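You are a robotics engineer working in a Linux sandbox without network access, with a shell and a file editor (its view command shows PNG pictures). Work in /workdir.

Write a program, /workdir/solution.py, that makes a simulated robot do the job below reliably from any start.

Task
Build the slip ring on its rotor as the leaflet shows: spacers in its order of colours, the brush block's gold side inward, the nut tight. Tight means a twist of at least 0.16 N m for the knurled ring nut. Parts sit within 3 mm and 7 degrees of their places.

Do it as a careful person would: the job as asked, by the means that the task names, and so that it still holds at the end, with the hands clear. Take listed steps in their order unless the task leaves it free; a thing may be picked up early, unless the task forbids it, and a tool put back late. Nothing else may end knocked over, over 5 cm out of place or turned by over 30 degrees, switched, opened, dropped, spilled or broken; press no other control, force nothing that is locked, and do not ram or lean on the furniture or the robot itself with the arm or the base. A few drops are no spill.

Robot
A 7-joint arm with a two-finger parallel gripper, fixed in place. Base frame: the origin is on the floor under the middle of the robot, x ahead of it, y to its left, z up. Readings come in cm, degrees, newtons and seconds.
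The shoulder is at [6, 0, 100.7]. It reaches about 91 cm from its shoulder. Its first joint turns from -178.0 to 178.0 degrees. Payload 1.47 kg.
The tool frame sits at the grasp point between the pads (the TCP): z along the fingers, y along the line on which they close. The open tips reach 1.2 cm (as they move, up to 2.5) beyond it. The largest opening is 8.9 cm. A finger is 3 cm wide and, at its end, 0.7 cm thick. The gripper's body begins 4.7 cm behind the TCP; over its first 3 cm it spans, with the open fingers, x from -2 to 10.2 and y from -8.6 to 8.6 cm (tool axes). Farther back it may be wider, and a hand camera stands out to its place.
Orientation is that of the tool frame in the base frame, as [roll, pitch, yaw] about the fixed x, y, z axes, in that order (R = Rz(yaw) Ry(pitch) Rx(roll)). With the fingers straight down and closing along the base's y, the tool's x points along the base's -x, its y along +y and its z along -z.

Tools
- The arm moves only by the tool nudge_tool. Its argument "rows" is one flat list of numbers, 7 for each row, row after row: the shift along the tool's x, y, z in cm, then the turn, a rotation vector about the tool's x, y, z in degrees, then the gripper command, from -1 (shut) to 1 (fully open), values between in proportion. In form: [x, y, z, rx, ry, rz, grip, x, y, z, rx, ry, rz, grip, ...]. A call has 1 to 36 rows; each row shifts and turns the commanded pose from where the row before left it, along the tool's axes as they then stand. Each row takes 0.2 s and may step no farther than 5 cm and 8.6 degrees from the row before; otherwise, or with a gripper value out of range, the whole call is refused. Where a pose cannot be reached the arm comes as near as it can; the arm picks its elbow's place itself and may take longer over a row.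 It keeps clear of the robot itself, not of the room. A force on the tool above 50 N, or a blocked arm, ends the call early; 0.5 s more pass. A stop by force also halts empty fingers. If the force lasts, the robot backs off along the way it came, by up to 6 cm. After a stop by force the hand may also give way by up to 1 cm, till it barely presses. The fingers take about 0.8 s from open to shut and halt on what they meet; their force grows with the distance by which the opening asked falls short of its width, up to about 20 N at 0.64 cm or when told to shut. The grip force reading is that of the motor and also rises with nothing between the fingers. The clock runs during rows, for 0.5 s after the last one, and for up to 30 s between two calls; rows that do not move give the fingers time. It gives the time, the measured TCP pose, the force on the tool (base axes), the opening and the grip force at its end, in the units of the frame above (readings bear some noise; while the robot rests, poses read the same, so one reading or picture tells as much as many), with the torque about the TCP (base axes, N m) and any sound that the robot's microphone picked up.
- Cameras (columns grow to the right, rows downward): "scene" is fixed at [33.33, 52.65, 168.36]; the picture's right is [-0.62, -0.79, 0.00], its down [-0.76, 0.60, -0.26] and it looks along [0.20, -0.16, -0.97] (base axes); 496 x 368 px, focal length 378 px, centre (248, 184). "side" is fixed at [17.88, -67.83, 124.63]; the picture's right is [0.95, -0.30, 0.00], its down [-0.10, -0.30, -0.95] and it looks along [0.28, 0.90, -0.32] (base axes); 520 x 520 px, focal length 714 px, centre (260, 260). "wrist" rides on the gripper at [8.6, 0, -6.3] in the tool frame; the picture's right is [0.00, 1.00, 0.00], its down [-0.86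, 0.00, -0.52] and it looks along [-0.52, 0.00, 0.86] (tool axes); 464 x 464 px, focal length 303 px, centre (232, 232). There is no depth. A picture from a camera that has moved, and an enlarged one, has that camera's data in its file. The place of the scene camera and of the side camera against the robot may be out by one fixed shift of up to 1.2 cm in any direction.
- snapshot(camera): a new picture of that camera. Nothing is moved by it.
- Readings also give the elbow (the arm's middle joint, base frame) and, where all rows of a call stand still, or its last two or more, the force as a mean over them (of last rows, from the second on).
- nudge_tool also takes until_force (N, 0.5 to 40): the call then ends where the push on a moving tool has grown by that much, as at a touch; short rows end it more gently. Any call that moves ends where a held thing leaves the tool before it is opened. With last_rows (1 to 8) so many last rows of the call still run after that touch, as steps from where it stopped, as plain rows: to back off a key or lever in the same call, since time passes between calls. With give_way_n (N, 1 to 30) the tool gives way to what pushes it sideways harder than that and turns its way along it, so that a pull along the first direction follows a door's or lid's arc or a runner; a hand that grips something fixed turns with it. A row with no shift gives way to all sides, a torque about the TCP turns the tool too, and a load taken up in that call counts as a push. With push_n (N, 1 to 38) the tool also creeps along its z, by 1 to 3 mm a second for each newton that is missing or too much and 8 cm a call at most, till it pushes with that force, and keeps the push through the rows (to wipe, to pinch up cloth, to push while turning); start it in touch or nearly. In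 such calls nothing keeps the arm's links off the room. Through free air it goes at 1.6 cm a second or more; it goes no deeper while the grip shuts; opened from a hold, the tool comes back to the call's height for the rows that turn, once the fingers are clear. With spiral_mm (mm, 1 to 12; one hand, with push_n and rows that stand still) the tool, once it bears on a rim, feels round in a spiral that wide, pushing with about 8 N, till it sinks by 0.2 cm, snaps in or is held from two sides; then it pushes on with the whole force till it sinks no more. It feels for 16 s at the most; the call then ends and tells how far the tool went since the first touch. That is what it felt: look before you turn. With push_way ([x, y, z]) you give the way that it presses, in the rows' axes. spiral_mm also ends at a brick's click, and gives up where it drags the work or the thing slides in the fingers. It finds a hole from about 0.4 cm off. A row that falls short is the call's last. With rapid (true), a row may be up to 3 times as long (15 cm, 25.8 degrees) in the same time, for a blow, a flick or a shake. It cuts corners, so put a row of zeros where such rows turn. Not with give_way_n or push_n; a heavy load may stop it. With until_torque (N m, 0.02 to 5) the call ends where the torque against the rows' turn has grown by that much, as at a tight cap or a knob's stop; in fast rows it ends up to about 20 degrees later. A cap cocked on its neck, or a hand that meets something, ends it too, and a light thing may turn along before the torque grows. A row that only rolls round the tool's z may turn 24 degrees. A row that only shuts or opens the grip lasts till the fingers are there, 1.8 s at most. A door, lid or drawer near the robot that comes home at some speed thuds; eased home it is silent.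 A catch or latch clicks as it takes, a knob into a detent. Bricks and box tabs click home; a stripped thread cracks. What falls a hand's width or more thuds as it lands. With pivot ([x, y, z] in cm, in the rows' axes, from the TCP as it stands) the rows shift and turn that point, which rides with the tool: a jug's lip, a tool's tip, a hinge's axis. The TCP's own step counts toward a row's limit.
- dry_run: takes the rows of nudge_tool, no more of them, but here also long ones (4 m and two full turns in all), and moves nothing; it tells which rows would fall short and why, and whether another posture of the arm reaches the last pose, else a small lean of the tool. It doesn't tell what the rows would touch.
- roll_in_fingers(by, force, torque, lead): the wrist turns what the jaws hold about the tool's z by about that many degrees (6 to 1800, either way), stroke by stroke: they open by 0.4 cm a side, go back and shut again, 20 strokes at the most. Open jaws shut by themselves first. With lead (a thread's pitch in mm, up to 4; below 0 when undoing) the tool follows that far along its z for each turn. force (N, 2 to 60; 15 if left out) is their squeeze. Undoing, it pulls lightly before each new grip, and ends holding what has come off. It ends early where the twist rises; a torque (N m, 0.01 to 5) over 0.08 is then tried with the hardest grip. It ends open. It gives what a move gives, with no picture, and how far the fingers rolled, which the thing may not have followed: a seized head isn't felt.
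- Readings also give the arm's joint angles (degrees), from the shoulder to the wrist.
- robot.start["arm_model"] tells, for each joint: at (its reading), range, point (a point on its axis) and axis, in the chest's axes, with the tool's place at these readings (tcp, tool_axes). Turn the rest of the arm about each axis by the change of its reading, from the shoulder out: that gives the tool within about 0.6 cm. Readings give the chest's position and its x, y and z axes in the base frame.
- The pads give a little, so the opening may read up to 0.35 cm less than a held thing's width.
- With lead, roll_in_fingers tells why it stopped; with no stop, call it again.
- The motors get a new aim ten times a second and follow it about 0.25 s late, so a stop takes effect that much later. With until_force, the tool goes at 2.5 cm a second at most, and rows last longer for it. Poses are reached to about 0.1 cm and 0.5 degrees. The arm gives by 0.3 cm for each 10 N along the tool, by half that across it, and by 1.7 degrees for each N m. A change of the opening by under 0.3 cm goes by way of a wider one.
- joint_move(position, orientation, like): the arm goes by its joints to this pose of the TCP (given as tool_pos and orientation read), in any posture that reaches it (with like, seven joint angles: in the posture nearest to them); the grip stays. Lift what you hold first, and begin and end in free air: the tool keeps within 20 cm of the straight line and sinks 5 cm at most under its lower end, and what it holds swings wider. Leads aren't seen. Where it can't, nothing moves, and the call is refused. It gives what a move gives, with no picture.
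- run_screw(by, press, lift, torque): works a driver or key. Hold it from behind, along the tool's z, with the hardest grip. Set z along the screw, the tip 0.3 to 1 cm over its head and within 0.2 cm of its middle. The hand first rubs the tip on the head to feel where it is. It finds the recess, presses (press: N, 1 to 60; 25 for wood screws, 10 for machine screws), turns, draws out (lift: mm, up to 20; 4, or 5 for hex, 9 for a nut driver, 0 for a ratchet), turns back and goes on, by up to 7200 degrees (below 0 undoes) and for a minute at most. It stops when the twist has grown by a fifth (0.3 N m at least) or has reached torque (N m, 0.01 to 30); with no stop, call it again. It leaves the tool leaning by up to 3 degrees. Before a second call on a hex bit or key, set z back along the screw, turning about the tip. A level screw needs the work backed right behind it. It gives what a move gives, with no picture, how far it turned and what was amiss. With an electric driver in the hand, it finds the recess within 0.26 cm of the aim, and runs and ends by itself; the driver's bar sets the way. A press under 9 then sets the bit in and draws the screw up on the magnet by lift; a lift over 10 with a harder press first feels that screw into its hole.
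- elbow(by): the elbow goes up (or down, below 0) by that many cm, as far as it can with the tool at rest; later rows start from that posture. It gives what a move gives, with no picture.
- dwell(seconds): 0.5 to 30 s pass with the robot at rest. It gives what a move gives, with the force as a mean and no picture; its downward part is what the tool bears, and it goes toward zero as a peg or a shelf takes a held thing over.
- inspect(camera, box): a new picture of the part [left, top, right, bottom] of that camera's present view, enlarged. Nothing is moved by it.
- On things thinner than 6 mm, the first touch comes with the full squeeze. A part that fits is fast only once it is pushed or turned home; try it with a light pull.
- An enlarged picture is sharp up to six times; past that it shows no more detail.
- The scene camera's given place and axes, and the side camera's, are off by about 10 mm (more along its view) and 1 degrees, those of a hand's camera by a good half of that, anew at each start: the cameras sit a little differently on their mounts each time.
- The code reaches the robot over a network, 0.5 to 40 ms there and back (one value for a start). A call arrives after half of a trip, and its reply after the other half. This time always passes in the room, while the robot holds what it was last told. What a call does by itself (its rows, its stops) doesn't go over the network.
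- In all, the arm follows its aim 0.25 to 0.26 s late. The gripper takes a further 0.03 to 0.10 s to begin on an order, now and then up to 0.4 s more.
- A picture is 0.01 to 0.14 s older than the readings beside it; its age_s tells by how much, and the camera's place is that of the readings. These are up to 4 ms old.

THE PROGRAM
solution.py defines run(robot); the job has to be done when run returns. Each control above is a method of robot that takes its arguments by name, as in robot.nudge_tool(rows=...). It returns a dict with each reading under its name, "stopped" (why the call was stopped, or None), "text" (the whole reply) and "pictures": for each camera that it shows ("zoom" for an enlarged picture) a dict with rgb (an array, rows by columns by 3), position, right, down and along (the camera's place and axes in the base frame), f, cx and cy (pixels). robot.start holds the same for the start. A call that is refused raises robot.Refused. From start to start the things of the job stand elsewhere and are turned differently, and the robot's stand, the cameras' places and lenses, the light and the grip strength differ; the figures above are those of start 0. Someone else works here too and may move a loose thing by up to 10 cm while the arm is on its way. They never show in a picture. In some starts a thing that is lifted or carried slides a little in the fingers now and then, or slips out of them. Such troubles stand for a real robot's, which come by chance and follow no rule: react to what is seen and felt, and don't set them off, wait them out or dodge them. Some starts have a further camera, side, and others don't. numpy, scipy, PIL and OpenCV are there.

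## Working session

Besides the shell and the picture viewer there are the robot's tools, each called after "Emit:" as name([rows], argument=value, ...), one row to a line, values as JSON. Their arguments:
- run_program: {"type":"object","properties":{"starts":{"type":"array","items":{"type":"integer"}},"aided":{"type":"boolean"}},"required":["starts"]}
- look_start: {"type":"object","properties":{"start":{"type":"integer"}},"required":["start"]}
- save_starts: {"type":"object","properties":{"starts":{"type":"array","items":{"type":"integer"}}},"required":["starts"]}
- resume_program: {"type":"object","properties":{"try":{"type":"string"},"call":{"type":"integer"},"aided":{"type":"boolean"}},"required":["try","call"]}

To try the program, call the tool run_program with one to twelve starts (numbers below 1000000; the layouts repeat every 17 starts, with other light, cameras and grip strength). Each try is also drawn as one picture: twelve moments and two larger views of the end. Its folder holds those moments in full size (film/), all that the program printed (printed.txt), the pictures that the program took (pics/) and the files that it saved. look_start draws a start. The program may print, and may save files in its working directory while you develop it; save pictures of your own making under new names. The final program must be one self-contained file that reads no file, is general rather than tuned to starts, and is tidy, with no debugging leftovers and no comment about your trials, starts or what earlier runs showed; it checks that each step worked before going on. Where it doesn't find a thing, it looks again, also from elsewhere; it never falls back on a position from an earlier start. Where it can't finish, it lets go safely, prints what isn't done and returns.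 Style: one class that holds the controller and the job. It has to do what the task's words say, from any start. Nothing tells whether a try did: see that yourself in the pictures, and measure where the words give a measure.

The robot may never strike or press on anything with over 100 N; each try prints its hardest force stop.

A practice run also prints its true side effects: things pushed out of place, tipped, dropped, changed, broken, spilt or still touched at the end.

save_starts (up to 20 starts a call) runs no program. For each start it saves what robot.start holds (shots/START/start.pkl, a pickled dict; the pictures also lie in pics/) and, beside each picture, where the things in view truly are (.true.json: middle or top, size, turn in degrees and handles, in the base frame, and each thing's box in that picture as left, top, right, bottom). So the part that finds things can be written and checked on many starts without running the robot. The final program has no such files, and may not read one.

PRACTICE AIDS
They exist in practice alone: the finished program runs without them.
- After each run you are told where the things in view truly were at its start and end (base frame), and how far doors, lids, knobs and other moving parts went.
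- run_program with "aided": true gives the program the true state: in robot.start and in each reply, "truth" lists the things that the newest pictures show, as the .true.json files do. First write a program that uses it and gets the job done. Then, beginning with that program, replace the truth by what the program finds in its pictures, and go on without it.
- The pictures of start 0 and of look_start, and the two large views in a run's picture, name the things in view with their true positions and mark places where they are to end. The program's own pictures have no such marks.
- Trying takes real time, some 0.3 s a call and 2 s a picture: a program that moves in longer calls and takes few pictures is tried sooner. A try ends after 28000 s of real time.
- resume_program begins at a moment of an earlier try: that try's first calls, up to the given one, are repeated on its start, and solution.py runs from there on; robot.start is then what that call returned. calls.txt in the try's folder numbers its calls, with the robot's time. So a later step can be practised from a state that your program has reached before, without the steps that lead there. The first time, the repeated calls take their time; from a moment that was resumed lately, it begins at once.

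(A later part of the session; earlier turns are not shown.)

Emit:
run_program(starts=[7001,7002,7003,7004,7005,7006,7007,7008,7009,7010,7011,7012])

```text
start 7001: the program ran to its end; ended at 1015 s after 438 calls; force stops 0; side effects: none; picture: runs/033_start7001/film.png
truly, at the start (base frame, cm): ball bearing middle [54.9, -33.6, 74.5], turned 158.0 degrees; red spacer middle [15.4, -42.8, 74.4], turned 117.0 degrees; brass contact ring middle [24.0, -61.9, 74.4], turned 24.0 degrees; purple spacer middle [39.0, -34.6, 74.4], turned -32.0 degrees; brass contact ring middle [28.4, -58.4, 74.4], turned -132.0 degrees; green spacer middle [24.3, -31.0, 74.4], turned -61.0 degrees; brass contact ring middle [44.5, -39.1, 74.4], turned -7.0 degrees; blue spacer middle [47.4, -29.1, 74.4], turned -24.0 degrees; ball bearing middle [16.2, -50.8, 74.5], turned -149.0 degrees; clear housing middle [36.8, -49.3, 77.9], turned -148.0 degrees; orange brush block middle [15.6, -61.8, 77.7], turned -146.0 degrees; end cover middle [4.1, -59.5, 74.4], turned 153.0 degrees; knurled ring nut middle [6.8, -51.5, 74.6], turned 150.0 degrees; slip ring rotor middle [27.9, -44.9, 80.4], turned -135.0 degrees; leaflet middle [49.0, -62.0, 87.3], turned -135.0 degrees; scrap tray middle [52.0, -8.8, 75.4], turned -135.0 degrees
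truly, at the end (base frame, cm): ball bearing middle [28.0, -44.9, 83.7], turned -152.0 degrees; red spacer middle [27.9, -44.9, 77.8], turned 130.0 degrees; brass contact ring middle [27.9, -44.9, 82.0], turned -169.0 degrees; purple spacer middle [28.0, -44.9, 79.5], turned -47.0 degrees; brass contact ring middle [27.9, -44.9, 78.6], turned -87.0 degrees; green spacer middle [28.0, -44.9, 81.1], turned -75.0 degrees; brass contact ring middle [28.0, -44.9, 80.3], turned -25.0 degrees; blue spacer middle [27.9, -44.9, 82.8], turned -53.0 degrees; ball bearing middle [28.0, -44.9, 76.9], turned -163.0 degrees; clear housing middle [27.6, -44.4, 80.3], turned -136.0 degrees; orange brush block middle [26.2, -43.0, 80.5], turned -136.0 degrees; end cover middle [28.0, -44.9, 84.7], turned -179.0 degrees; knurled ring nut middle [27.9, -44.9, 85.8], turned -165.0 degrees; slip ring rotor middle [27.9, -44.9, 80.4], turned -135.0 degrees; brush stand middle [15.6, -61.8, 74.9], turned -145.0 degrees; leaflet middle [49.0, -62.0, 87.3], turned -135.0 degrees
A part has slipped out of the fingers.
A part has slipped out of the fingers.
The slip ring is built and its nut is tight.

start 7002: the program ran to its end; ended at 736 s after 332 calls; force stops 0; side effects: none; picture: runs/033_start7002/film.png
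truly, at the start (base frame, cm): ball bearing middle [50.4, 51.5, 74.5], turned 4.0 degrees; red spacer middle [40.1, 49.6, 74.4], turned 85.0 degrees; brass contact ring middle [54.6, 46.5, 74.4], turned 70.0 degrees; purple spacer middle [34.2, 45.3, 74.4], turned 112.0 degrees; brass contact ring middle [27.0, 40.6, 74.4], turned -160.0 degrees; green spacer middle [42.9, 32.4, 74.4], turned 48.0 degrees; brass contact ring middle [59.2, 43.8, 74.4], turned 135.0 degrees; blue spacer middle [66.5, 36.2, 74.4], turned -150.0 degrees; ball bearing middle [40.2, 40.8, 74.5], turned -32.0 degrees; clear housing middle [64.3, 12.9, 77.9], turned -73.0 degrees; orange brush block middle [73.7, 29.0, 77.7], turned -13.0 degrees; end cover middle [55.8, 17.8, 74.4], turned 26.0 degrees; knurled ring nut middle [48.2, 26.2, 74.6], turned 131.0 degrees; black clamp knob middle [4.6, 68.9, 83.2], turned -45.0 degrees; blue contact lid middle [4.6, 68.9, 81.7], turned -45.0 degrees; scrap tray middle [15.9, 59.0, 75.4], turned -45.0 degrees
truly, at the end (base frame, cm): ball bearing middle [52.0, 35.0, 83.7], turned -66.0 degrees; red spacer middle [52.0, 35.0, 77.8], turned 69.0 degrees; brass contact ring middle [52.0, 35.0, 78.6], turned 115.0 degrees; purple spacer middle [52.0, 35.0, 79.5], turned 91.0 degrees; brass contact ring middle [52.0, 35.0, 82.0], turned 178.0 degrees; green spacer middle [52.0, 35.0, 81.1], turned 25.0 degrees; brass contact ring middle [52.0, 35.0, 80.3], turned -175.0 degrees; blue spacer middle [52.0, 35.0, 82.8], turned -112.0 degrees; ball bearing middle [52.0, 35.0, 76.9], turned -47.0 degrees; clear housing middle [51.5, 34.5, 80.3], turned -45.0 degrees; orange brush block middle [50.0, 33.1, 80.5], turned -45.0 degrees; end cover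 middle [52.0, 35.0, 84.7], turned 44.0 degrees; knurled ring nut middle [52.0, 35.0, 85.8], turned -73.0 degrees; slip ring rotor middle [52.0, 35.0, 80.4], turned -43.0 degrees; brush stand middle [73.7, 29.0, 74.9], turned -13.0 degrees; leaflet middle [72.0, 52.7, 87.3], turned -43.0 degrees
The slip ring is built and its nut is tight.

start 7003: the program ran to its end; ended at 772 s after 347 calls; force stops 0; side effects: none; picture: runs/033_start7003/film.png
truly, at the start (base frame, cm): ball bearing middle [44.2, 23.1, 74.5], turned 159.0 degrees; red spacer middle [46.1, 51.6, 74.4], turned 64.0 degrees; brass contact ring middle [34.0, 67.8, 74.4], turned 180.0 degrees; purple spacer middle [52.0, 40.6, 74.4], turned 82.0 degrees; brass contact ring middle [49.9, 31.4, 74.4], turned 123.0 degrees; green spacer middle [21.9, 56.9, 74.4], turned -55.0 degrees; brass contact ring middle [28.7, 51.7, 74.4], turned -64.0 degrees; blue spacer middle [31.5, 57.0, 74.4], turned -46.0 degrees; ball bearing middle [16.9, 50.0, 74.5], turned 145.0 degrees; clear housing middle [39.3, 54.8, 77.9], turned -23.0 degrees; orange brush block middle [54.5, 17.6, 77.7], turned -16.0 degrees; end cover middle [34.8, 32.8, 74.4], turned -30.0 degrees; knurled ring nut middle [29.9, 45.0, 74.6], turned 104.0 degrees; slip ring rotor middle [41.4, 38.5, 80.4], turned -45.0 degrees
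truly, at the end (base frame, cm): ball bearing middle [41.4, 38.5, 76.9], turned 179.0 degrees; red spacer middle [41.4, 38.6, 77.8], turned 157.0 degrees; brass contact ring middle [41.4, 38.5, 82.0], turned 150.0 degrees; purple spacer middle [41.4, 38.6, 79.5], turned 116.0 degrees; brass contact ring middle [41.4, 38.6, 78.6], turned 145.0 degrees; green spacer middle [41.4, 38.6, 81.1], turned -79.0 degrees; brass contact ring middle [41.4, 38.5, 80.3], turned -82.0 degrees; blue spacer middle [41.4, 38.6, 82.8], turned -143.0 degrees; ball bearing middle [41.4, 38.5, 83.7], turned 116.0 degrees; clear housing middle [41.0, 38.1, 80.3], turned -44.0 degrees; orange brush block middle [39.6, 36.6, 80.5], turned -44.0 degrees; end cover middle [41.3, 38.6, 84.7], turned -71.0 degrees; knurled ring nut middle [41.4, 38.6, 85.8], turned 36.0 degrees; slip ring rotor middle [41.4, 38.6, 80.4], turned -44.0 degrees; brush stand middle [54.4, 17.6, 74.9], turned -16.0 degrees; leaflet middle [60.7, 57.9, 87.3], turned -45.0 degrees
The slip ring is built and its nut is tight.

start 7004: the program ran to its end; ended at 723 s after 325 calls; force stops 0; side effects: none; picture: runs/033_start7004/film.png
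truly, at the start (base frame, cm): ball bearing middle [48.5, 54.0, 74.5], turned -68.0 degrees; red spacer middle [56.3, 52.7, 74.4], turned -137.0 degrees; brass contact ring middle [58.9, 45.4, 74.4], turned 113.0 degrees; purple spacer middle [46.4, 30.5, 74.4], turned -125.0 degrees; brass contact ring middle [69.1, 54.3, 74.4], turned 53.0 degrees; green spacer middle [65.0, 43.3, 74.4], turned 36.0 degrees; brass contact ring middle [49.8, 39.6, 74.4], turned 134.0 degrees; blue spacer middle [44.6, 47.6, 74.4], turned 29.0 degrees; ball bearing middle [59.0, 61.8, 74.5], turned 29.0 degrees; clear housing middle [63.5, 22.8, 77.9], turned 6.0 degrees; orange brush block middle [57.1, 19.9, 77.7], turned -124.0 degrees; end cover middle [49.3, 11.5, 74.4], turned -76.0 degrees; knurled ring nut middle [50.8, 24.8, 74.6], turned 75.0 degrees; blue lead middle [54.0, -4.9, 74.2]; brush stand middle [57.1, 19.9, 74.9], turned -124.0 degrees; blue plug middle [66.8, -2.6, 74.6], turned -90.0 degrees
truly, at the end (base frame, cm): ball bearing middle [56.5, 33.0, 76.9], turned -85.0 degrees; red spacer middle [56.5, 33.0, 77.8], turned -145.0 degrees; brass contact ring middle [56.5, 33.0, 78.6], turned 121.0 degrees; purple spacer middle [56.5, 33.0, 79.5], turned -138.0 degrees; brass contact ring middle [56.5, 33.0, 82.0], turned 48.0 degrees; green spacer middle [56.5, 33.0, 81.1], turned 34.0 degrees; brass contact ring middle [56.5, 33.0, 80.3], turned 176.0 degrees; blue spacer middle [56.5, 33.0, 82.8], turned 13.0 degrees; ball bearing middle [56.5, 33.0, 83.7], turned 13.0 degrees; clear housing middle [55.9, 33.0, 80.3], turned -89.0 degrees; orange brush block middle [53.9, 32.9, 80.5], turned -89.0 degrees; end cover middle [56.5, 33.0, 84.7], turned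 -57.0 degrees; knurled ring nut middle [56.5, 33.0, 85.8], turned -149.0 degrees; slip ring rotor middle [56.5, 33.0, 80.4], turned -89.0 degrees; brush stand middle [57.0, 19.9, 74.9], turned -124.0 degrees; leaflet middle [83.9, 33.0, 87.3], turned -90.0 degrees
The slip ring is built and its nut is tight.

start 7005: the program ran to its end; ended at 752 s after 335 calls; force stops 0; side effects: none; picture: runs/033_start7005/film.png
truly, at the start (base frame, cm): ball bearing middle [28.5, 31.4, 74.5], turned 9.0 degrees; red spacer middle [50.6, 30.5, 74.4], turned -163.0 degrees; brass contact ring middle [35.0, 44.3, 74.4], turned 167.0 degrees; purple spacer middle [15.5, 45.1, 74.4], turned -66.0 degrees; brass contact ring middle [48.9, 42.3, 74.4], turned -71.0 degrees; green spacer middle [24.1, 58.3, 74.4], turned 166.0 degrees; brass contact ring middle [20.9, 53.0, 74.4], turned -34.0 degrees; blue spacer middle [29.3, 47.3, 74.4], turned -65.0 degrees; ball bearing middle [14.0, 52.0, 74.5], turned 37.0 degrees; clear housing middle [57.0, 15.3, 77.9], turned 138.0 degrees; orange brush block middle [59.2, 25.5, 77.7], turned -42.0 degrees; end cover middle [39.6, 49.4, 74.4], turned 81.0 degrees; knurled ring nut middle [43.0, 25.4, 74.6], turned -76.0 degrees; slip ring rotor middle [37.8, 35.0, 80.4], turned -45.0 degrees; brush stand middle [59.2, 25.5, 74.9], turned -42.0 degrees; leaflet middle [57.2, 54.4, 87.3], turned -45.0 degrees
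truly, at the end (base frame, cm): ball bearing middle [37.9, 35.0, 76.9], turned -2.0 degrees; red spacer middle [37.8, 35.0, 77.8], turned -150.0 degrees; brass contact ring middle [37.9, 35.0, 80.3], turned 119.0 degrees; purple spacer middle [37.8, 35.0, 79.5], turned -96.0 degrees; brass contact ring middle [37.9, 35.0, 78.6], turned 96.0 degrees; green spacer middle [37.8, 35.0, 81.1], turned 152.0 degrees; brass contact ring middle [37.8, 35.0, 82.0], turned -50.0 degrees; blue spacer middle [37.8, 35.0, 82.8], turned -80.0 degrees; ball bearing middle [37.9, 35.0, 83.7], turned 5.0 degrees; clear housing middle [37.5, 34.6, 80.3], turned -44.0 degrees; orange brush block middle [36.1, 33.1, 80.5], turned -44.0 degrees; end cover middle [37.8, 35.0, 84.7], turned 23.0 degrees; knurled ring nut middle [37.8, 35.0, 85.8], turned -50.0 degrees; slip ring rotor middle [37.8, 35.0, 80.4], turned -44.0 degrees; brush stand middle [59.1, 25.6, 74.9], turned -42.0 degrees; leaflet middle [57.2, 54.4, 87.3], turned -45.0 degrees
The slip ring is built and its nut is tight.

start 7006: the program ran to its end; ended at 1616 s after 519 calls; force stops 0; side effects: none; picture: runs/033_start7006/film.png
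truly, at the start (base frame, cm): ball bearing middle [25.9, 59.2, 74.5], turned 94.0 degrees; red spacer middle [25.4, 40.0, 74.4], turned -141.0 degrees; brass contact ring middle [33.2, 46.4, 74.4], turned -157.0 degrees; purple spacer middle [53.2, 39.9, 74.4], turned -168.0 degrees; brass contact ring middle [29.8, 51.5, 74.4], turned -120.0 degrees; green spacer middle [22.5, 45.3, 74.4], turned -83.0 degrees; brass contact ring middle [34.7, 54.9, 74.4], turned 116.0 degrees; blue spacer middle [40.1, 50.4, 74.4], turned -2.0 degrees; ball bearing middle [43.0, 21.9, 74.5], turned -102.0 degrees; clear housing middle [61.2, 34.6, 77.9], turned -44.0 degrees; orange brush block middle [52.6, 25.5, 77.7], turned -54.0 degrees; end cover middle [63.9, 20.9, 74.4], turned -8.0 degrees; knurled ring nut middle [55.8, 16.5, 74.6], turned 162.0 degrees; brush stand middle [52.6, 25.5, 74.9], turned -54.0 degrees; slip ring rotor middle [41.4, 38.5, 80.4], turned -45.0 degrees; blue lead middle [66.5, 9.9, 74.2]
truly, at the end (base frame, cm): ball bearing middle [41.3, 38.6, 83.7], turned 79.0 degrees; red spacer middle [41.4, 38.6, 77.8], turned -152.0 degrees; brass contact ring middle [41.4, 38.6, 78.6], turned 145.0 degrees; purple spacer middle [41.3, 38.5, 79.5], turned 130.0 degrees; brass contact ring middle [41.3, 38.5, 82.0], turned -139.0 degrees; green spacer middle [41.4, 38.6, 81.1], turned -107.0 degrees; brass contact ring middle [41.4, 38.6, 80.3], turned 101.0 degrees; blue spacer middle [41.3, 38.5, 82.8], turned -12.0 degrees; ball bearing middle [41.4, 38.5, 76.9], turned -111.0 degrees; clear housing middle [41.0, 38.1, 80.3], turned -45.0 degrees; orange brush block middle [39.5, 36.7, 80.5], turned -45.0 degrees; end cover middle [41.9, 38.0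, 86.0], turned 45.0 degrees; knurled ring nut middle [55.8, 16.5, 74.6], turned 162.0 degrees; scrap tray middle [5.3, 62.6, 75.4], turned -45.0 degrees; slip ring rotor middle [41.4, 38.5, 80.4], turned -45.0 degrees; black clamp knob middle [-6.0, 72.5, 83.2], turned -45.0 degrees
A part has slipped out of the fingers.
Stopped at cover: it was not found. Not done: cover, nut.

start 7007: the program ran to its end; ended at 791 s after 353 calls; force stops 0; side effects: none; picture: runs/033_start7007/film.png
truly, at the start (base frame, cm): ball bearing middle [18.7, 53.0, 74.5], turned 135.0 degrees; red spacer middle [29.8, 55.9, 74.4], turned 64.0 degrees; brass contact ring middle [27.9, 45.4, 74.4], turned 170.0 degrees; purple spacer middle [55.0, 15.0, 74.4], turned -116.0 degrees; brass contact ring middle [36.0, 61.3, 74.4], turned -113.0 degrees; green spacer middle [54.4, 42.7, 74.4], turned 8.0 degrees; brass contact ring middle [40.9, 44.7, 74.4], turned 67.0 degrees; blue spacer middle [24.9, 36.9, 74.4], turned -138.0 degrees; ball bearing middle [41.9, 19.6, 74.5], turned 23.0 degrees; clear housing middle [59.3, 36.4, 77.9], turned 92.0 degrees; orange brush block middle [55.8, 25.5, 77.7], turned -82.0 degrees; end cover middle [37.7, 28.7, 74.4], turned 85.0 degrees; knurled ring nut middle [50.5, 11.4, 74.6], turned 67.0 degrees; slip ring rotor middle [44.9, 35.0, 80.4], turned -45.0 degrees; scrap tray middle [8.8, 59.0, 75.4], turned -45.0 degrees; leaflet middle [63.4, 54.4, 87.3], turned -44.0 degrees
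truly, at the end (base frame, cm): ball bearing middle [44.9, 35.0, 83.7], turned 50.0 degrees; red spacer middle [44.9, 35.0, 77.8], turned 32.0 degrees; brass contact ring middle [44.9, 35.0, 78.6], turned 149.0 degrees; purple spacer middle [44.9, 35.0, 79.5], turned -88.0 degrees; brass contact ring middle [44.9, 35.0, 80.3], turned -136.0 degrees; green spacer middle [44.9, 35.0, 81.1], turned -84.0 degrees; brass contact ring middle [44.9, 35.0, 82.0], turned -101.0 degrees; blue spacer middle [44.9, 35.0, 82.8], turned -161.0 degrees; ball bearing middle [44.9, 35.0, 76.9], turned 32.0 degrees; clear housing middle [44.5, 34.6, 80.3], turned -46.0 degrees; orange brush block middle [43.0, 33.2, 80.5], turned -47.0 degrees; end cover middle [44.9, 35.0, 84.7], turned -76.0 degrees; knurled ring nut middle [44.9, 35.0, 85.8], turned 102.0 degrees; slip ring rotor middle [44.9, 35.0, 80.4], turned -46.0 degrees; brush stand middle [55.8, 25.5, 74.9], turned -82.0 degrees; leaflet middle [63.4, 54.4, 87.3], turned -44.0 degrees
The slip ring is built and its nut is tight.

start 7008: the program ran to its end; ended at 752 s after 335 calls; force stops 0; side effects: none; picture: runs/033_start7008/film.png
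truly, at the start (base frame, cm): ball bearing middle [14.5, 55.2, 74.5], turned -157.0 degrees; red spacer middle [33.1, 42.2, 74.4], turned -121.0 degrees; brass contact ring middle [37.5, 38.1, 74.4], turned 111.0 degrees; purple spacer middle [34.2, 70.8, 74.4], turned 17.0 degrees; brass contact ring middle [31.7, 65.1, 74.4], turned -67.0 degrees; green spacer middle [40.3, 62.7, 74.4], turned -16.0 degrees; brass contact ring middle [48.2, 52.8, 74.4], turned -60.0 degrees; blue spacer middle [44.1, 57.8, 74.4], turned -145.0 degrees; ball bearing middle [32.0, 34.9, 74.5], turned -160.0 degrees; clear housing middle [65.3, 35.3, 77.9], turned 8.0 degrees; orange brush block middle [54.2, 34.9, 77.7], turned -21.0 degrees; end cover middle [23.7, 48.9, 74.4], turned 60.0 degrees; knurled ring nut middle [43.8, 28.9, 74.6], turned -147.0 degrees; slip ring rotor middle [41.4, 45.6, 80.4], turned -45.0 degrees; brush stand middle [54.2, 34.9, 74.9], turned -21.0 degrees
truly, at the end (base frame, cm): ball bearing middle [41.4, 45.6, 83.7], turned -180.0 degrees; red spacer middle [41.4, 45.6, 77.8], turned 168.0 degrees; brass contact ring middle [41.4, 45.6, 78.6], turned 64.0 degrees; purple spacer middle [41.4, 45.6, 79.5], turned 35.0 degrees; brass contact ring middle [41.4, 45.6, 82.0], turned -78.0 degrees; green spacer middle [41.4, 45.6, 81.1], turned -51.0 degrees; brass contact ring middle [41.4, 45.6, 80.3], turned -115.0 degrees; blue spacer middle [41.4, 45.6, 82.8], turned 175.0 degrees; ball bearing middle [41.4, 45.6, 76.9], turned -176.0 degrees; clear housing middle [40.9, 45.2, 80.3], turned -47.0 degrees; orange brush block middle [39.5, 43.7, 80.5], turned -47.0 degrees; end cover middle [41.4, 45.6, 84.7], turned 44.0 degrees; knurled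 ring nut middle [41.4, 45.6, 85.8], turned -123.0 degrees; slip ring rotor middle [41.4, 45.6, 80.4], turned -43.0 degrees; brush stand middle [54.2, 34.9, 74.9], turned -21.0 degrees; leaflet middle [60.7, 63.5, 87.3], turned -45.0 degrees
The slip ring is built and its nut is tight.

start 7009: the program ran to its end; ended at 736 s after 340 calls; force stops 0; side effects: none; picture: runs/033_start7009/film.png
truly, at the start (base frame, cm): ball bearing middle [18.9, 55.8, 74.5], turned -164.0 degrees; red spacer middle [32.7, 39.0, 74.4], turned -90.0 degrees; brass contact ring middle [40.2, 74.7, 74.4], turned 14.0 degrees; purple spacer middle [53.3, 49.2, 74.4], turned 19.0 degrees; brass contact ring middle [32.7, 60.4, 74.4], turned 89.0 degrees; green spacer middle [58.9, 45.6, 74.4], turned -123.0 degrees; brass contact ring middle [32.2, 48.0, 74.4], turned 154.0 degrees; blue spacer middle [35.6, 67.8, 74.4], turned 51.0 degrees; ball bearing middle [41.6, 52.4, 74.5], turned -27.0 degrees; clear housing middle [50.8, 26.9, 77.9], turned -140.0 degrees; orange brush block middle [62.9, 31.8, 77.7], turned -15.0 degrees; end cover middle [56.1, 15.8, 74.4], turned 131.0 degrees; knurled ring nut middle [56.5, 35.6, 74.6], turned -61.0 degrees; blue lead middle [70.0, 13.5, 74.2]; red lead middle [77.8, 5.7, 74.2]; brush stand middle [62.9, 31.8, 74.9], turned -15.0 degrees
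truly, at the end (base frame, cm): ball bearing middle [44.9, 42.1, 83.7], turned 167.0 degrees; red spacer middle [44.9, 42.1, 77.8], turned -92.0 degrees; brass contact ring middle [44.9, 42.1, 82.0], turned 26.0 degrees; purple spacer middle [44.9, 42.1, 79.5], turned 71.0 degrees; brass contact ring middle [44.9, 42.1, 80.3], turned 70.0 degrees; green spacer middle [44.9, 42.0, 81.1], turned -55.0 degrees; brass contact ring middle [44.9, 42.0, 78.6], turned 145.0 degrees; blue spacer middle [44.9, 42.1, 82.8], turned 33.0 degrees; ball bearing middle [44.9, 42.1, 76.9], turned -49.0 degrees; clear housing middle [44.5, 41.6, 80.3], turned -44.0 degrees; orange brush block middle [43.1, 40.1, 80.5], turned -44.0 degrees; end cover middle [44.9, 42.1, 84.7], turned 162.0 degrees; knurled ring nut middle [44.9, 42.1, 85.8], turned -12.0 degrees; slip ring rotor middle [44.9, 42.1, 80.4], turned -44.0 degrees; brush stand middle [62.9, 31.8, 74.9], turned -15.0 degrees; leaflet middle [64.3, 61.4, 87.3], turned -45.0 degrees
The slip ring is built and its nut is tight.

start 7010: the program ran to its end; ended at 742 s after 330 calls; force stops 0; side effects: none; picture: runs/033_start7010/film.png
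truly, at the start (base frame, cm): ball bearing middle [48.5, 56.3, 74.5], turned -172.0 degrees; red spacer middle [27.7, 69.4, 74.4], turned -95.0 degrees; brass contact ring middle [26.2, 57.2, 74.4], turned 170.0 degrees; purple spacer middle [35.9, 60.0, 74.4], turned -104.0 degrees; brass contact ring middle [42.3, 54.5, 74.4], turned -112.0 degrees; green spacer middle [24.1, 45.4, 74.4], turned -54.0 degrees; brass contact ring middle [45.0, 34.6, 74.4], turned -144.0 degrees; blue spacer middle [15.6, 64.0, 74.4], turned 17.0 degrees; ball bearing middle [50.5, 39.9, 74.5], turned -87.0 degrees; clear housing middle [29.3, 49.4, 77.9], turned 55.0 degrees; orange brush block middle [58.2, 30.7, 77.7], turned -7.0 degrees; end cover middle [63.1, 37.4, 74.4], turned 138.0 degrees; knurled ring nut middle [34.6, 41.4, 74.6], turned -79.0 degrees; brush stand middle [58.2, 30.7, 74.9], turned -7.0 degrees; blue lead middle [66.5, 17.0, 74.2]; slip ring rotor middle [41.4, 45.6, 80.4], turned -45.0 degrees
truly, at the end (base frame, cm): ball bearing middle [41.4, 45.6, 83.7], turned 146.0 degrees; red spacer middle [41.4, 45.6, 77.8], turned -109.0 degrees; brass contact ring middle [41.4, 45.6, 82.0], turned 131.0 degrees; purple spacer middle [41.4, 45.6, 79.5], turned -119.0 degrees; brass contact ring middle [41.4, 45.6, 78.6], turned -121.0 degrees; green spacer middle [41.4, 45.6, 81.1], turned 139.0 degrees; brass contact ring middle [41.4, 45.6, 80.3], turned -133.0 degrees; blue spacer middle [41.4, 45.6, 82.8], turned -63.0 degrees; ball bearing middle [41.4, 45.6, 76.9], turned -75.0 degrees; clear housing middle [41.0, 45.2, 80.3], turned -47.0 degrees; orange brush block middle [39.5, 43.8, 80.5], turned -47.0 degrees; end cover middle [41.4, 45.6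, 84.7], turned 156.0 degrees; knurled ring nut middle [41.4, 45.6, 85.8], turned -97.0 degrees; slip ring rotor middle [41.4, 45.6, 80.4], turned -46.0 degrees; brush stand middle [58.2, 30.7, 74.9], turned -7.0 degrees; leaflet middle [60.7, 65.0, 87.3], turned -45.0 degrees
The slip ring is built and its nut is tight.

start 7011: the program ran to its end; ended at 741 s after 338 calls; force stops 0; side effects: none; picture: runs/033_start7011/film.png
truly, at the start (base frame, cm): ball bearing middle [27.8, 34.1, 74.5], turned -95.0 degrees; red spacer middle [32.1, 28.5, 74.4], turned 107.0 degrees; brass contact ring middle [22.1, 49.6, 74.4], turned 84.0 degrees; purple spacer middle [36.4, 43.8, 74.4], turned -74.0 degrees; brass contact ring middle [16.9, 37.8, 74.4], turned -17.0 degrees; green spacer middle [8.6, 47.1, 74.4], turned -99.0 degrees; brass contact ring middle [24.1, 55.7, 74.4], turned -86.0 degrees; blue spacer middle [23.3, 42.0, 74.4], turned -143.0 degrees; ball bearing middle [41.0, 47.8, 74.5], turned -111.0 degrees; clear housing middle [41.5, 19.5, 77.9], turned 88.0 degrees; orange brush block middle [54.5, 36.9, 77.7], turned -51.0 degrees; end cover middle [57.1, 26.6, 74.4], turned 57.0 degrees; knurled ring nut middle [44.6, 12.0, 74.6], turned -111.0 degrees; slip ring rotor middle [37.8, 35.0, 80.4], turned -45.0 degrees; leaflet middle [56.0, 54.3, 87.3], turned -46.0 degrees; brush stand middle [54.5, 36.9, 74.9], turned -51.0 degrees
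truly, at the end (base frame, cm): ball bearing middle [37.9, 35.0, 76.9], turned -106.0 degrees; red spacer middle [37.9, 35.0, 77.8], turned 84.0 degrees; brass contact ring middle [37.8, 35.0, 78.6], turned 55.0 degrees; purple spacer middle [37.9, 35.0, 79.5], turned -109.0 degrees; brass contact ring middle [37.8, 35.0, 80.3], turned -45.0 degrees; green spacer middle [37.8, 35.0, 81.1], turned -144.0 degrees; brass contact ring middle [37.8, 35.0, 82.0], turned -109.0 degrees; blue spacer middle [37.8, 35.0, 82.8], turned -166.0 degrees; ball bearing middle [37.9, 35.0, 83.7], turned -166.0 degrees; clear housing middle [37.5, 34.5, 80.3], turned -45.0 degrees; orange brush block middle [36.0, 33.1, 80.5], turned -45.0 degrees; end cover middle [37.9, 35.0, 84.7], turned 87.0 degrees; knurled ring nut middle [37.8, 35.0, 85.8], turned -72.0 degrees; slip ring rotor middle [37.8, 35.0, 80.4], turned -45.0 degrees; brush stand middle [54.5, 36.9, 74.9], turned -51.0 degrees; leaflet middle [56.0, 54.3, 87.3], turned -46.0 degrees
The slip ring is built and its nut is tight.

start 7012: the program ran to its end; ended at 786 s after 359 calls; force stops 0; side effects: none; picture: runs/033_start7012/film.png
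truly, at the start (base frame, cm): ball bearing middle [30.2, 58.1, 74.5], turned -28.0 degrees; red spacer middle [49.1, 23.1, 74.4], turned 12.0 degrees; brass contact ring middle [62.6, 32.7, 74.4], turned 66.0 degrees; purple spacer middle [33.4, 36.6, 74.4], turned 124.0 degrees; brass contact ring middle [38.2, 47.4, 74.4], turned -56.0 degrees; green spacer middle [38.2, 39.6, 74.4], turned -139.0 degrees; brass contact ring middle [44.8, 51.4, 74.4], turned -162.0 degrees; blue spacer middle [43.8, 62.3, 74.4], turned -161.0 degrees; ball bearing middle [29.1, 41.8, 74.5], turned -122.0 degrees; clear housing middle [41.7, 30.8, 77.9], turned 41.0 degrees; orange brush block middle [61.2, 14.2, 77.7], turned -28.0 degrees; end cover middle [76.4, 21.4, 74.4], turned -4.0 degrees; knurled ring nut middle [58.9, 25.9, 74.6], turned -118.0 degrees; black clamp knob middle [4.6, 68.9, 83.2], turned -45.0 degrees; scrap tray middle [15.9, 59.0, 75.4], turned -45.0 degrees; blue contact lid middle [4.6, 68.9, 81.7], turned -45.0 degrees
truly, at the end (base frame, cm): ball bearing middle [52.0, 35.0, 76.9], turned -33.0 degrees; red spacer middle [52.0, 35.0, 77.8], turned 27.0 degrees; brass contact ring middle [52.0, 35.0, 78.6], turned 74.0 degrees; purple spacer middle [52.0, 35.0, 79.5], turned 150.0 degrees; brass contact ring middle [51.9, 35.0, 80.3], turned -76.0 degrees; green spacer middle [52.0, 35.0, 81.1], turned 87.0 degrees; brass contact ring middle [52.0, 35.0, 82.0], turned 179.0 degrees; blue spacer middle [52.0, 35.0, 82.8], turned 176.0 degrees; ball bearing middle [52.0, 35.0, 83.7], turned -147.0 degrees; clear housing middle [51.6, 34.6, 80.3], turned -46.0 degrees; orange brush block middle [50.1, 33.1, 80.5], turned -46.0 degrees; end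 cover middle [52.0, 35.0, 84.7], turned 15.0 degrees; knurled ring nut middle [52.0, 35.0, 85.8], turned -97.0 degrees; slip ring rotor middle [52.0, 35.0, 80.4], turned -46.0 degrees; brush stand middle [61.4, 14.1, 74.9], turned -27.0 degrees; leaflet middle [71.8, 53.1, 87.3], turned -45.0 degrees
The slip ring is built and its nut is tight.
```

```bash
cd /workdir; sed -n 295,335p runs/033_start7006/calls.txt | tr '\n' ';'; echo; ls runs/033_start7006/pics | grep png | sed -n 66,90p | tr '\n' ' '; ls runs/033_start7006/film
```

```text
295 513.2 s inspect;296 514.2 s elbow;297 516.8 s nudge_tool;298 517.5 s nudge_tool;299 519.9 s nudge_tool;300 520.6 s nudge_tool;301 520.6 s inspect;302 523.4 s nudge_tool;303 523.4 s inspect;304 528.3 s nudge_tool;305 528.3 s inspect;306 529.4 s elbow;307 532.1 s nudge_tool;308 532.1 s snapshot;309 535.7 s nudge_tool;310 535.7 s snapshot;311 542.1 s nudge_tool;312 542.1 s snapshot;313 550.7 s nudge_tool;314 550.7 s inspect;315 558.7 s nudge_tool;316 558.7 s inspect;317 570.8 s elbow;318 578.7 s nudge_tool;319 579.4 s nudge_tool;320 579.4 s inspect;321 587.2 s nudge_tool;322 587.2 s inspect;323 599.9 s elbow;324 607.6 s nudge_tool;325 608.5 s nudge_tool;326 608.5 s inspect;327 616.3 s nudge_tool;328 616.3 s inspect;329 628.7 s elbow;330 636.5 s nudge_tool;331 636.5 s inspect;332 644.3 s nudge_tool;333 644.3 s inspect;334 657.0 s elbow;335 664.2 s nudge_tool;
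285_zoom.png 287_zoom.png 290_wrist.png 292_zoom.png 301_zoom.png 310_zoom.png 313_zoom.png 316_wrist.png 319_zoom.png 326_zoom.png 329_zoom.png 332_zoom.png 334_zoom.png 340_zoom.png 342_zoom.png 344_zoom.png 347_wrist.png 350_wrist.png 352_wrist.png 354_zoom.png 356_zoom.png 361_zoom.png 363_zoom.png 368_zoom.png 370_zoom.png 00_0s.png
01_54s.png
02_118s.png
03_171s.png
04_245s.png
05_346s.png
06_536s.png
07_765s.png
08_963s.png
09_1129s.png
10_1426s.png
11_1616s.png
```

```bash
cd /workdir && python3 - <<'EOF'
import cv2,numpy as np
n="290_wrist 292_zoom 301_zoom 310_zoom 313_zoom 316_wrist 326_zoom 329_zoom 332_zoom 334_zoom".split()
L=[cv2.resize(cv2.imread(f'runs/033_start7006/pics/{x}.png'),(320,320),interpolation=cv2.INTER_AREA) for x in n]
for im,x in zip(L,n): cv2.putText(im,x,(3,16),0,0.55,(0,0,255),2)
cv2.imwrite('v/a.png',np.vstack([np.hstack(L[:5]),np.hstack(L[5:])]))
EOF
sed -n 278,296p runs/033_start7006/calls.txt | tr '\n' ';'
```

```text
278 486.8 s snapshot;279 491.8 s nudge_tool;280 492.5 s nudge_tool;281 492.5 s inspect;282 494.0 s nudge_tool;283 494.7 s nudge_tool;284 496.2 s nudge_tool;285 497.9 s nudge_tool;286 500.0 s nudge_tool;287 502.6 s nudge_tool;288 502.6 s inspect;289 504.4 s nudge_tool;290 505.5 s nudge_tool;291 505.5 s inspect;292 508.3 s nudge_tool;293 508.3 s inspect;294 513.2 s nudge_tool;295 513.2 s inspect;296 514.2 s elbow;
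```

View /workdir/v/a.png

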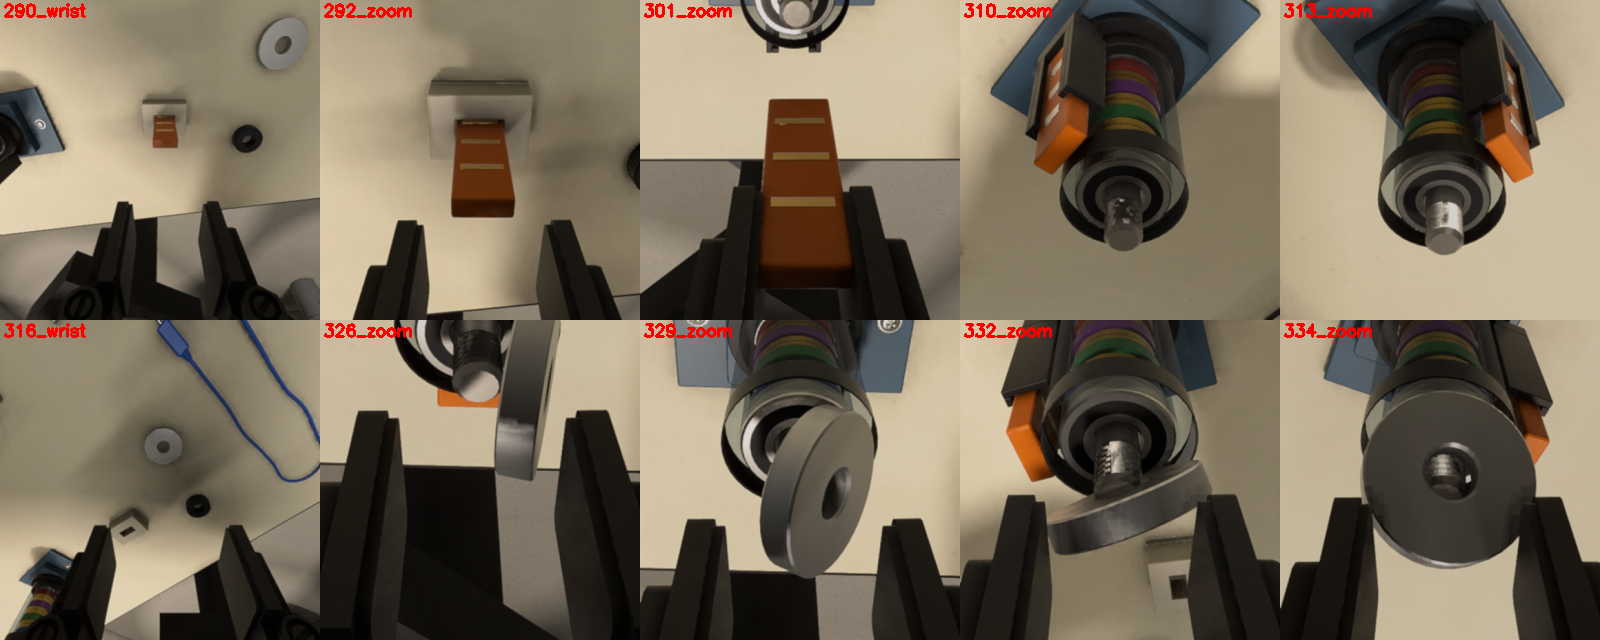

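```bash
cd /workdir && cat d_near.py; echo ------; cat d_slip.py; echo -----; cat build.py; cat lg.py
```

```text
def drop(job, kind, back, left, height=None):
    take = {"housing": job.take_housing, "block": job.take_block}.get(kind, job.take_ring)
    if not job.fetch(kind, take): print("nofetch", kind); return
    log("==== SLIP", kind, back, left)
    with suppress(InterruptedError):
        job.move(job.position + 2 * UP, step=0.5)
        job.travel(*job.carrying_pose(job.spot(back, left), job.bearing(job.foot)))
    near = job.position
    job.held = None; job.set_opening(job.gap + 1.5); job.release()
    t0 = _N[0]
    try:
        job.retrieve(kind, near); t = job.things[-1]
        ok = job.take_listed(kind, take)
        print(kind, "ok" if ok else "NOTAKE", _N[0] - t0, end="; ")
        with suppress(InterruptedError):
            if ok: job.put_back()
    except RuntimeError as e:
        print(kind, "FAIL", e, end="; ")
    log("add(x)")
def DEV_MAIN(job):
    rng = np.random.default_rng(int(abs(job.robot.start["pictures"]["wrist"]["rgb"].sum())))
    job.survey()
    for kind in ("red", "purple", "green", "blue", "nut", "cover", "block"):
        r, a = rng.uniform(1.2, 5.5), rng.uniform(0, 360)
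        drop(job, kind, *(r * heading(a)[:2]).round(1))
    job.withdraw()
------
def DEV_MAIN(job):
    rng = np.random.default_rng(int(abs(job.robot.start["pictures"]["wrist"]["rgb"].sum())) + SEED)
    real = job.robot._r.nudge_tool
    state = Record(held=None, fuse=None, count={})
    class R:
        def __getattr__(s, n): return getattr(job_robot, n)
    job_robot = job.robot._r
    def nudge_tool(rows, **kw):
        if job.held is not state.held:
            state.held = job.held; state.fuse = None
            if job.held and job.held.thing is not None:
                k = job.held.thing.kind
                if rng.random() < CHANCE.get(k, CHANCE["ring"]) and state.count.get(k, 0) < 1: state.fuse = rng.uniform(0.35, 1.0) * 16; state.kind = k
        rows = list(rows); n = len(rows) // 7
        if job.held and state.fuse is not None and not kw:
            if state.fuse < n - 1:
                k = int(state.fuse); state.fuse = None; state.count[state.kind] = state.count.get(state.kind, 0) + 1
                rows = (rows + [0, 0, 0, 0, 0, 0, -1] * 7)[:7 * min(36, k + 9)]
                for i in (k, k + 1): rows[7 * i + 6] = 2 * (job.gap + 1.5) / FULL_GAP - 1
                log("==== SLIP", state.kind, "row", k, "of", n, "from", job.position)
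            elif job.position[2] < job.table + 12 or n > 2: state.fuse = max(state.fuse - n, 0)
        return real(rows=rows, **kw)
    r = R(); r.nudge_tool = nudge_tool; job.robot._r = r
    job.run()
SEED = 0
CHANCE = dict(ring=0.6, housing=0.9, block=0.9)
-----
import sys
src=open('src/vision.py').read()+open('src/job.py').read()
if len(sys.argv)>1 and sys.argv[1]=='final':
    open('solution.py','w').write(src)
else:
    main=open(sys.argv[1]).read() if len(sys.argv)>1 else 'def DEV_MAIN(job): job.run()\n'
    tr=open('src/trace.txt').read()
    open('solution.py','w').write(src+'\n'+tr+'\n'+main+open('src/devtail.py').read())
compile(open('solution.py').read(),'s','exec')
import sys,re,glob
# lg.py RUN... : only the noteworthy lines of each log
for run in [r for a in sys.argv[1:] for r in sorted(glob.glob(f'runs/{a}*'))]:
    out=[]; lifts=[]; view=''; nut=[]; faces=[]; turns=[]
    L=open(run+'/log.txt').read().split('\n')
    for i,l in enumerate(L):
        m=re.search(r'view(\d+)$',l); view=m[1] if m else view
        note=None
        if l.startswith('HELD'):
            m=re.search(r'(True|False) .*moved \[([^\]]*)\] tilt \S+ \((\S+)\) spin (\S+) .*q (\S+)',l); d=[abs(float(x)) for x in m[2].split()]
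            if m[1]=='False' or max(d)>0.3 or abs(float(m[3]))>3 or abs(float(m[4]))>3.5 or float(m[5])<0.62: note=l
        elif l.startswith('ring_lift'):
            v=l.split('-> ')[1]; lifts.append(v)
            if v=='None' or abs(float(v))>0.25: note=l
        elif l.startswith('HOUSING TURN'): turns.append(l.split()[-1])
        elif l.startswith('block_face'): faces.append(l.split('-> ')[1][:2])
        elif re.match(r'(take_\w+|insert|put_ring|grasp|approach).*-> False|(ring_grasp|tall_grasp|read_leaflet).*-> None|press|put_back|draw_clear|block_lift.*(None|[1-9]\.|0\.[2-9])|measure.*\(None|Trace|\w*Error',l): note=l
        elif l.startswith('NEW') and any(x.startswith('NEW') for x in L[:i]): note=l[:70]
        elif 'roll_' in l: nut.append(re.sub(r'.*fingers rolled: (\S+).*?(stopped: .*)?$',r'\1 \2',l).strip()[:60])
        elif l.startswith('  #') and 'elbow' not in l and re.search('heard|spiral|out of reach|left|blocked|above|limit',l): note=re.sub(r" j\[[^]]*\]|'push_way[^}]*| F\[[^]]*\]",'',l)
        if note: out.append(f' L{i} v{view} '+note.strip().replace('kind=','')[:140])
    hs=[re.search(r'-> \(\[([^\]]*)\]',l) for l in L if l.startswith('measure')]
    print('==',run[5:],open(run+'/printed.txt').read().strip()[-150:].replace('The slip ring is built and its nut is tight.','ok'),'turns',*turns); print(' nut',nut) if len(nut) not in (4,5) or 'rose' not in nut[-1] else 0; [print(o) for o in out[:int(__import__('os').environ.get('N',14))]]
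```

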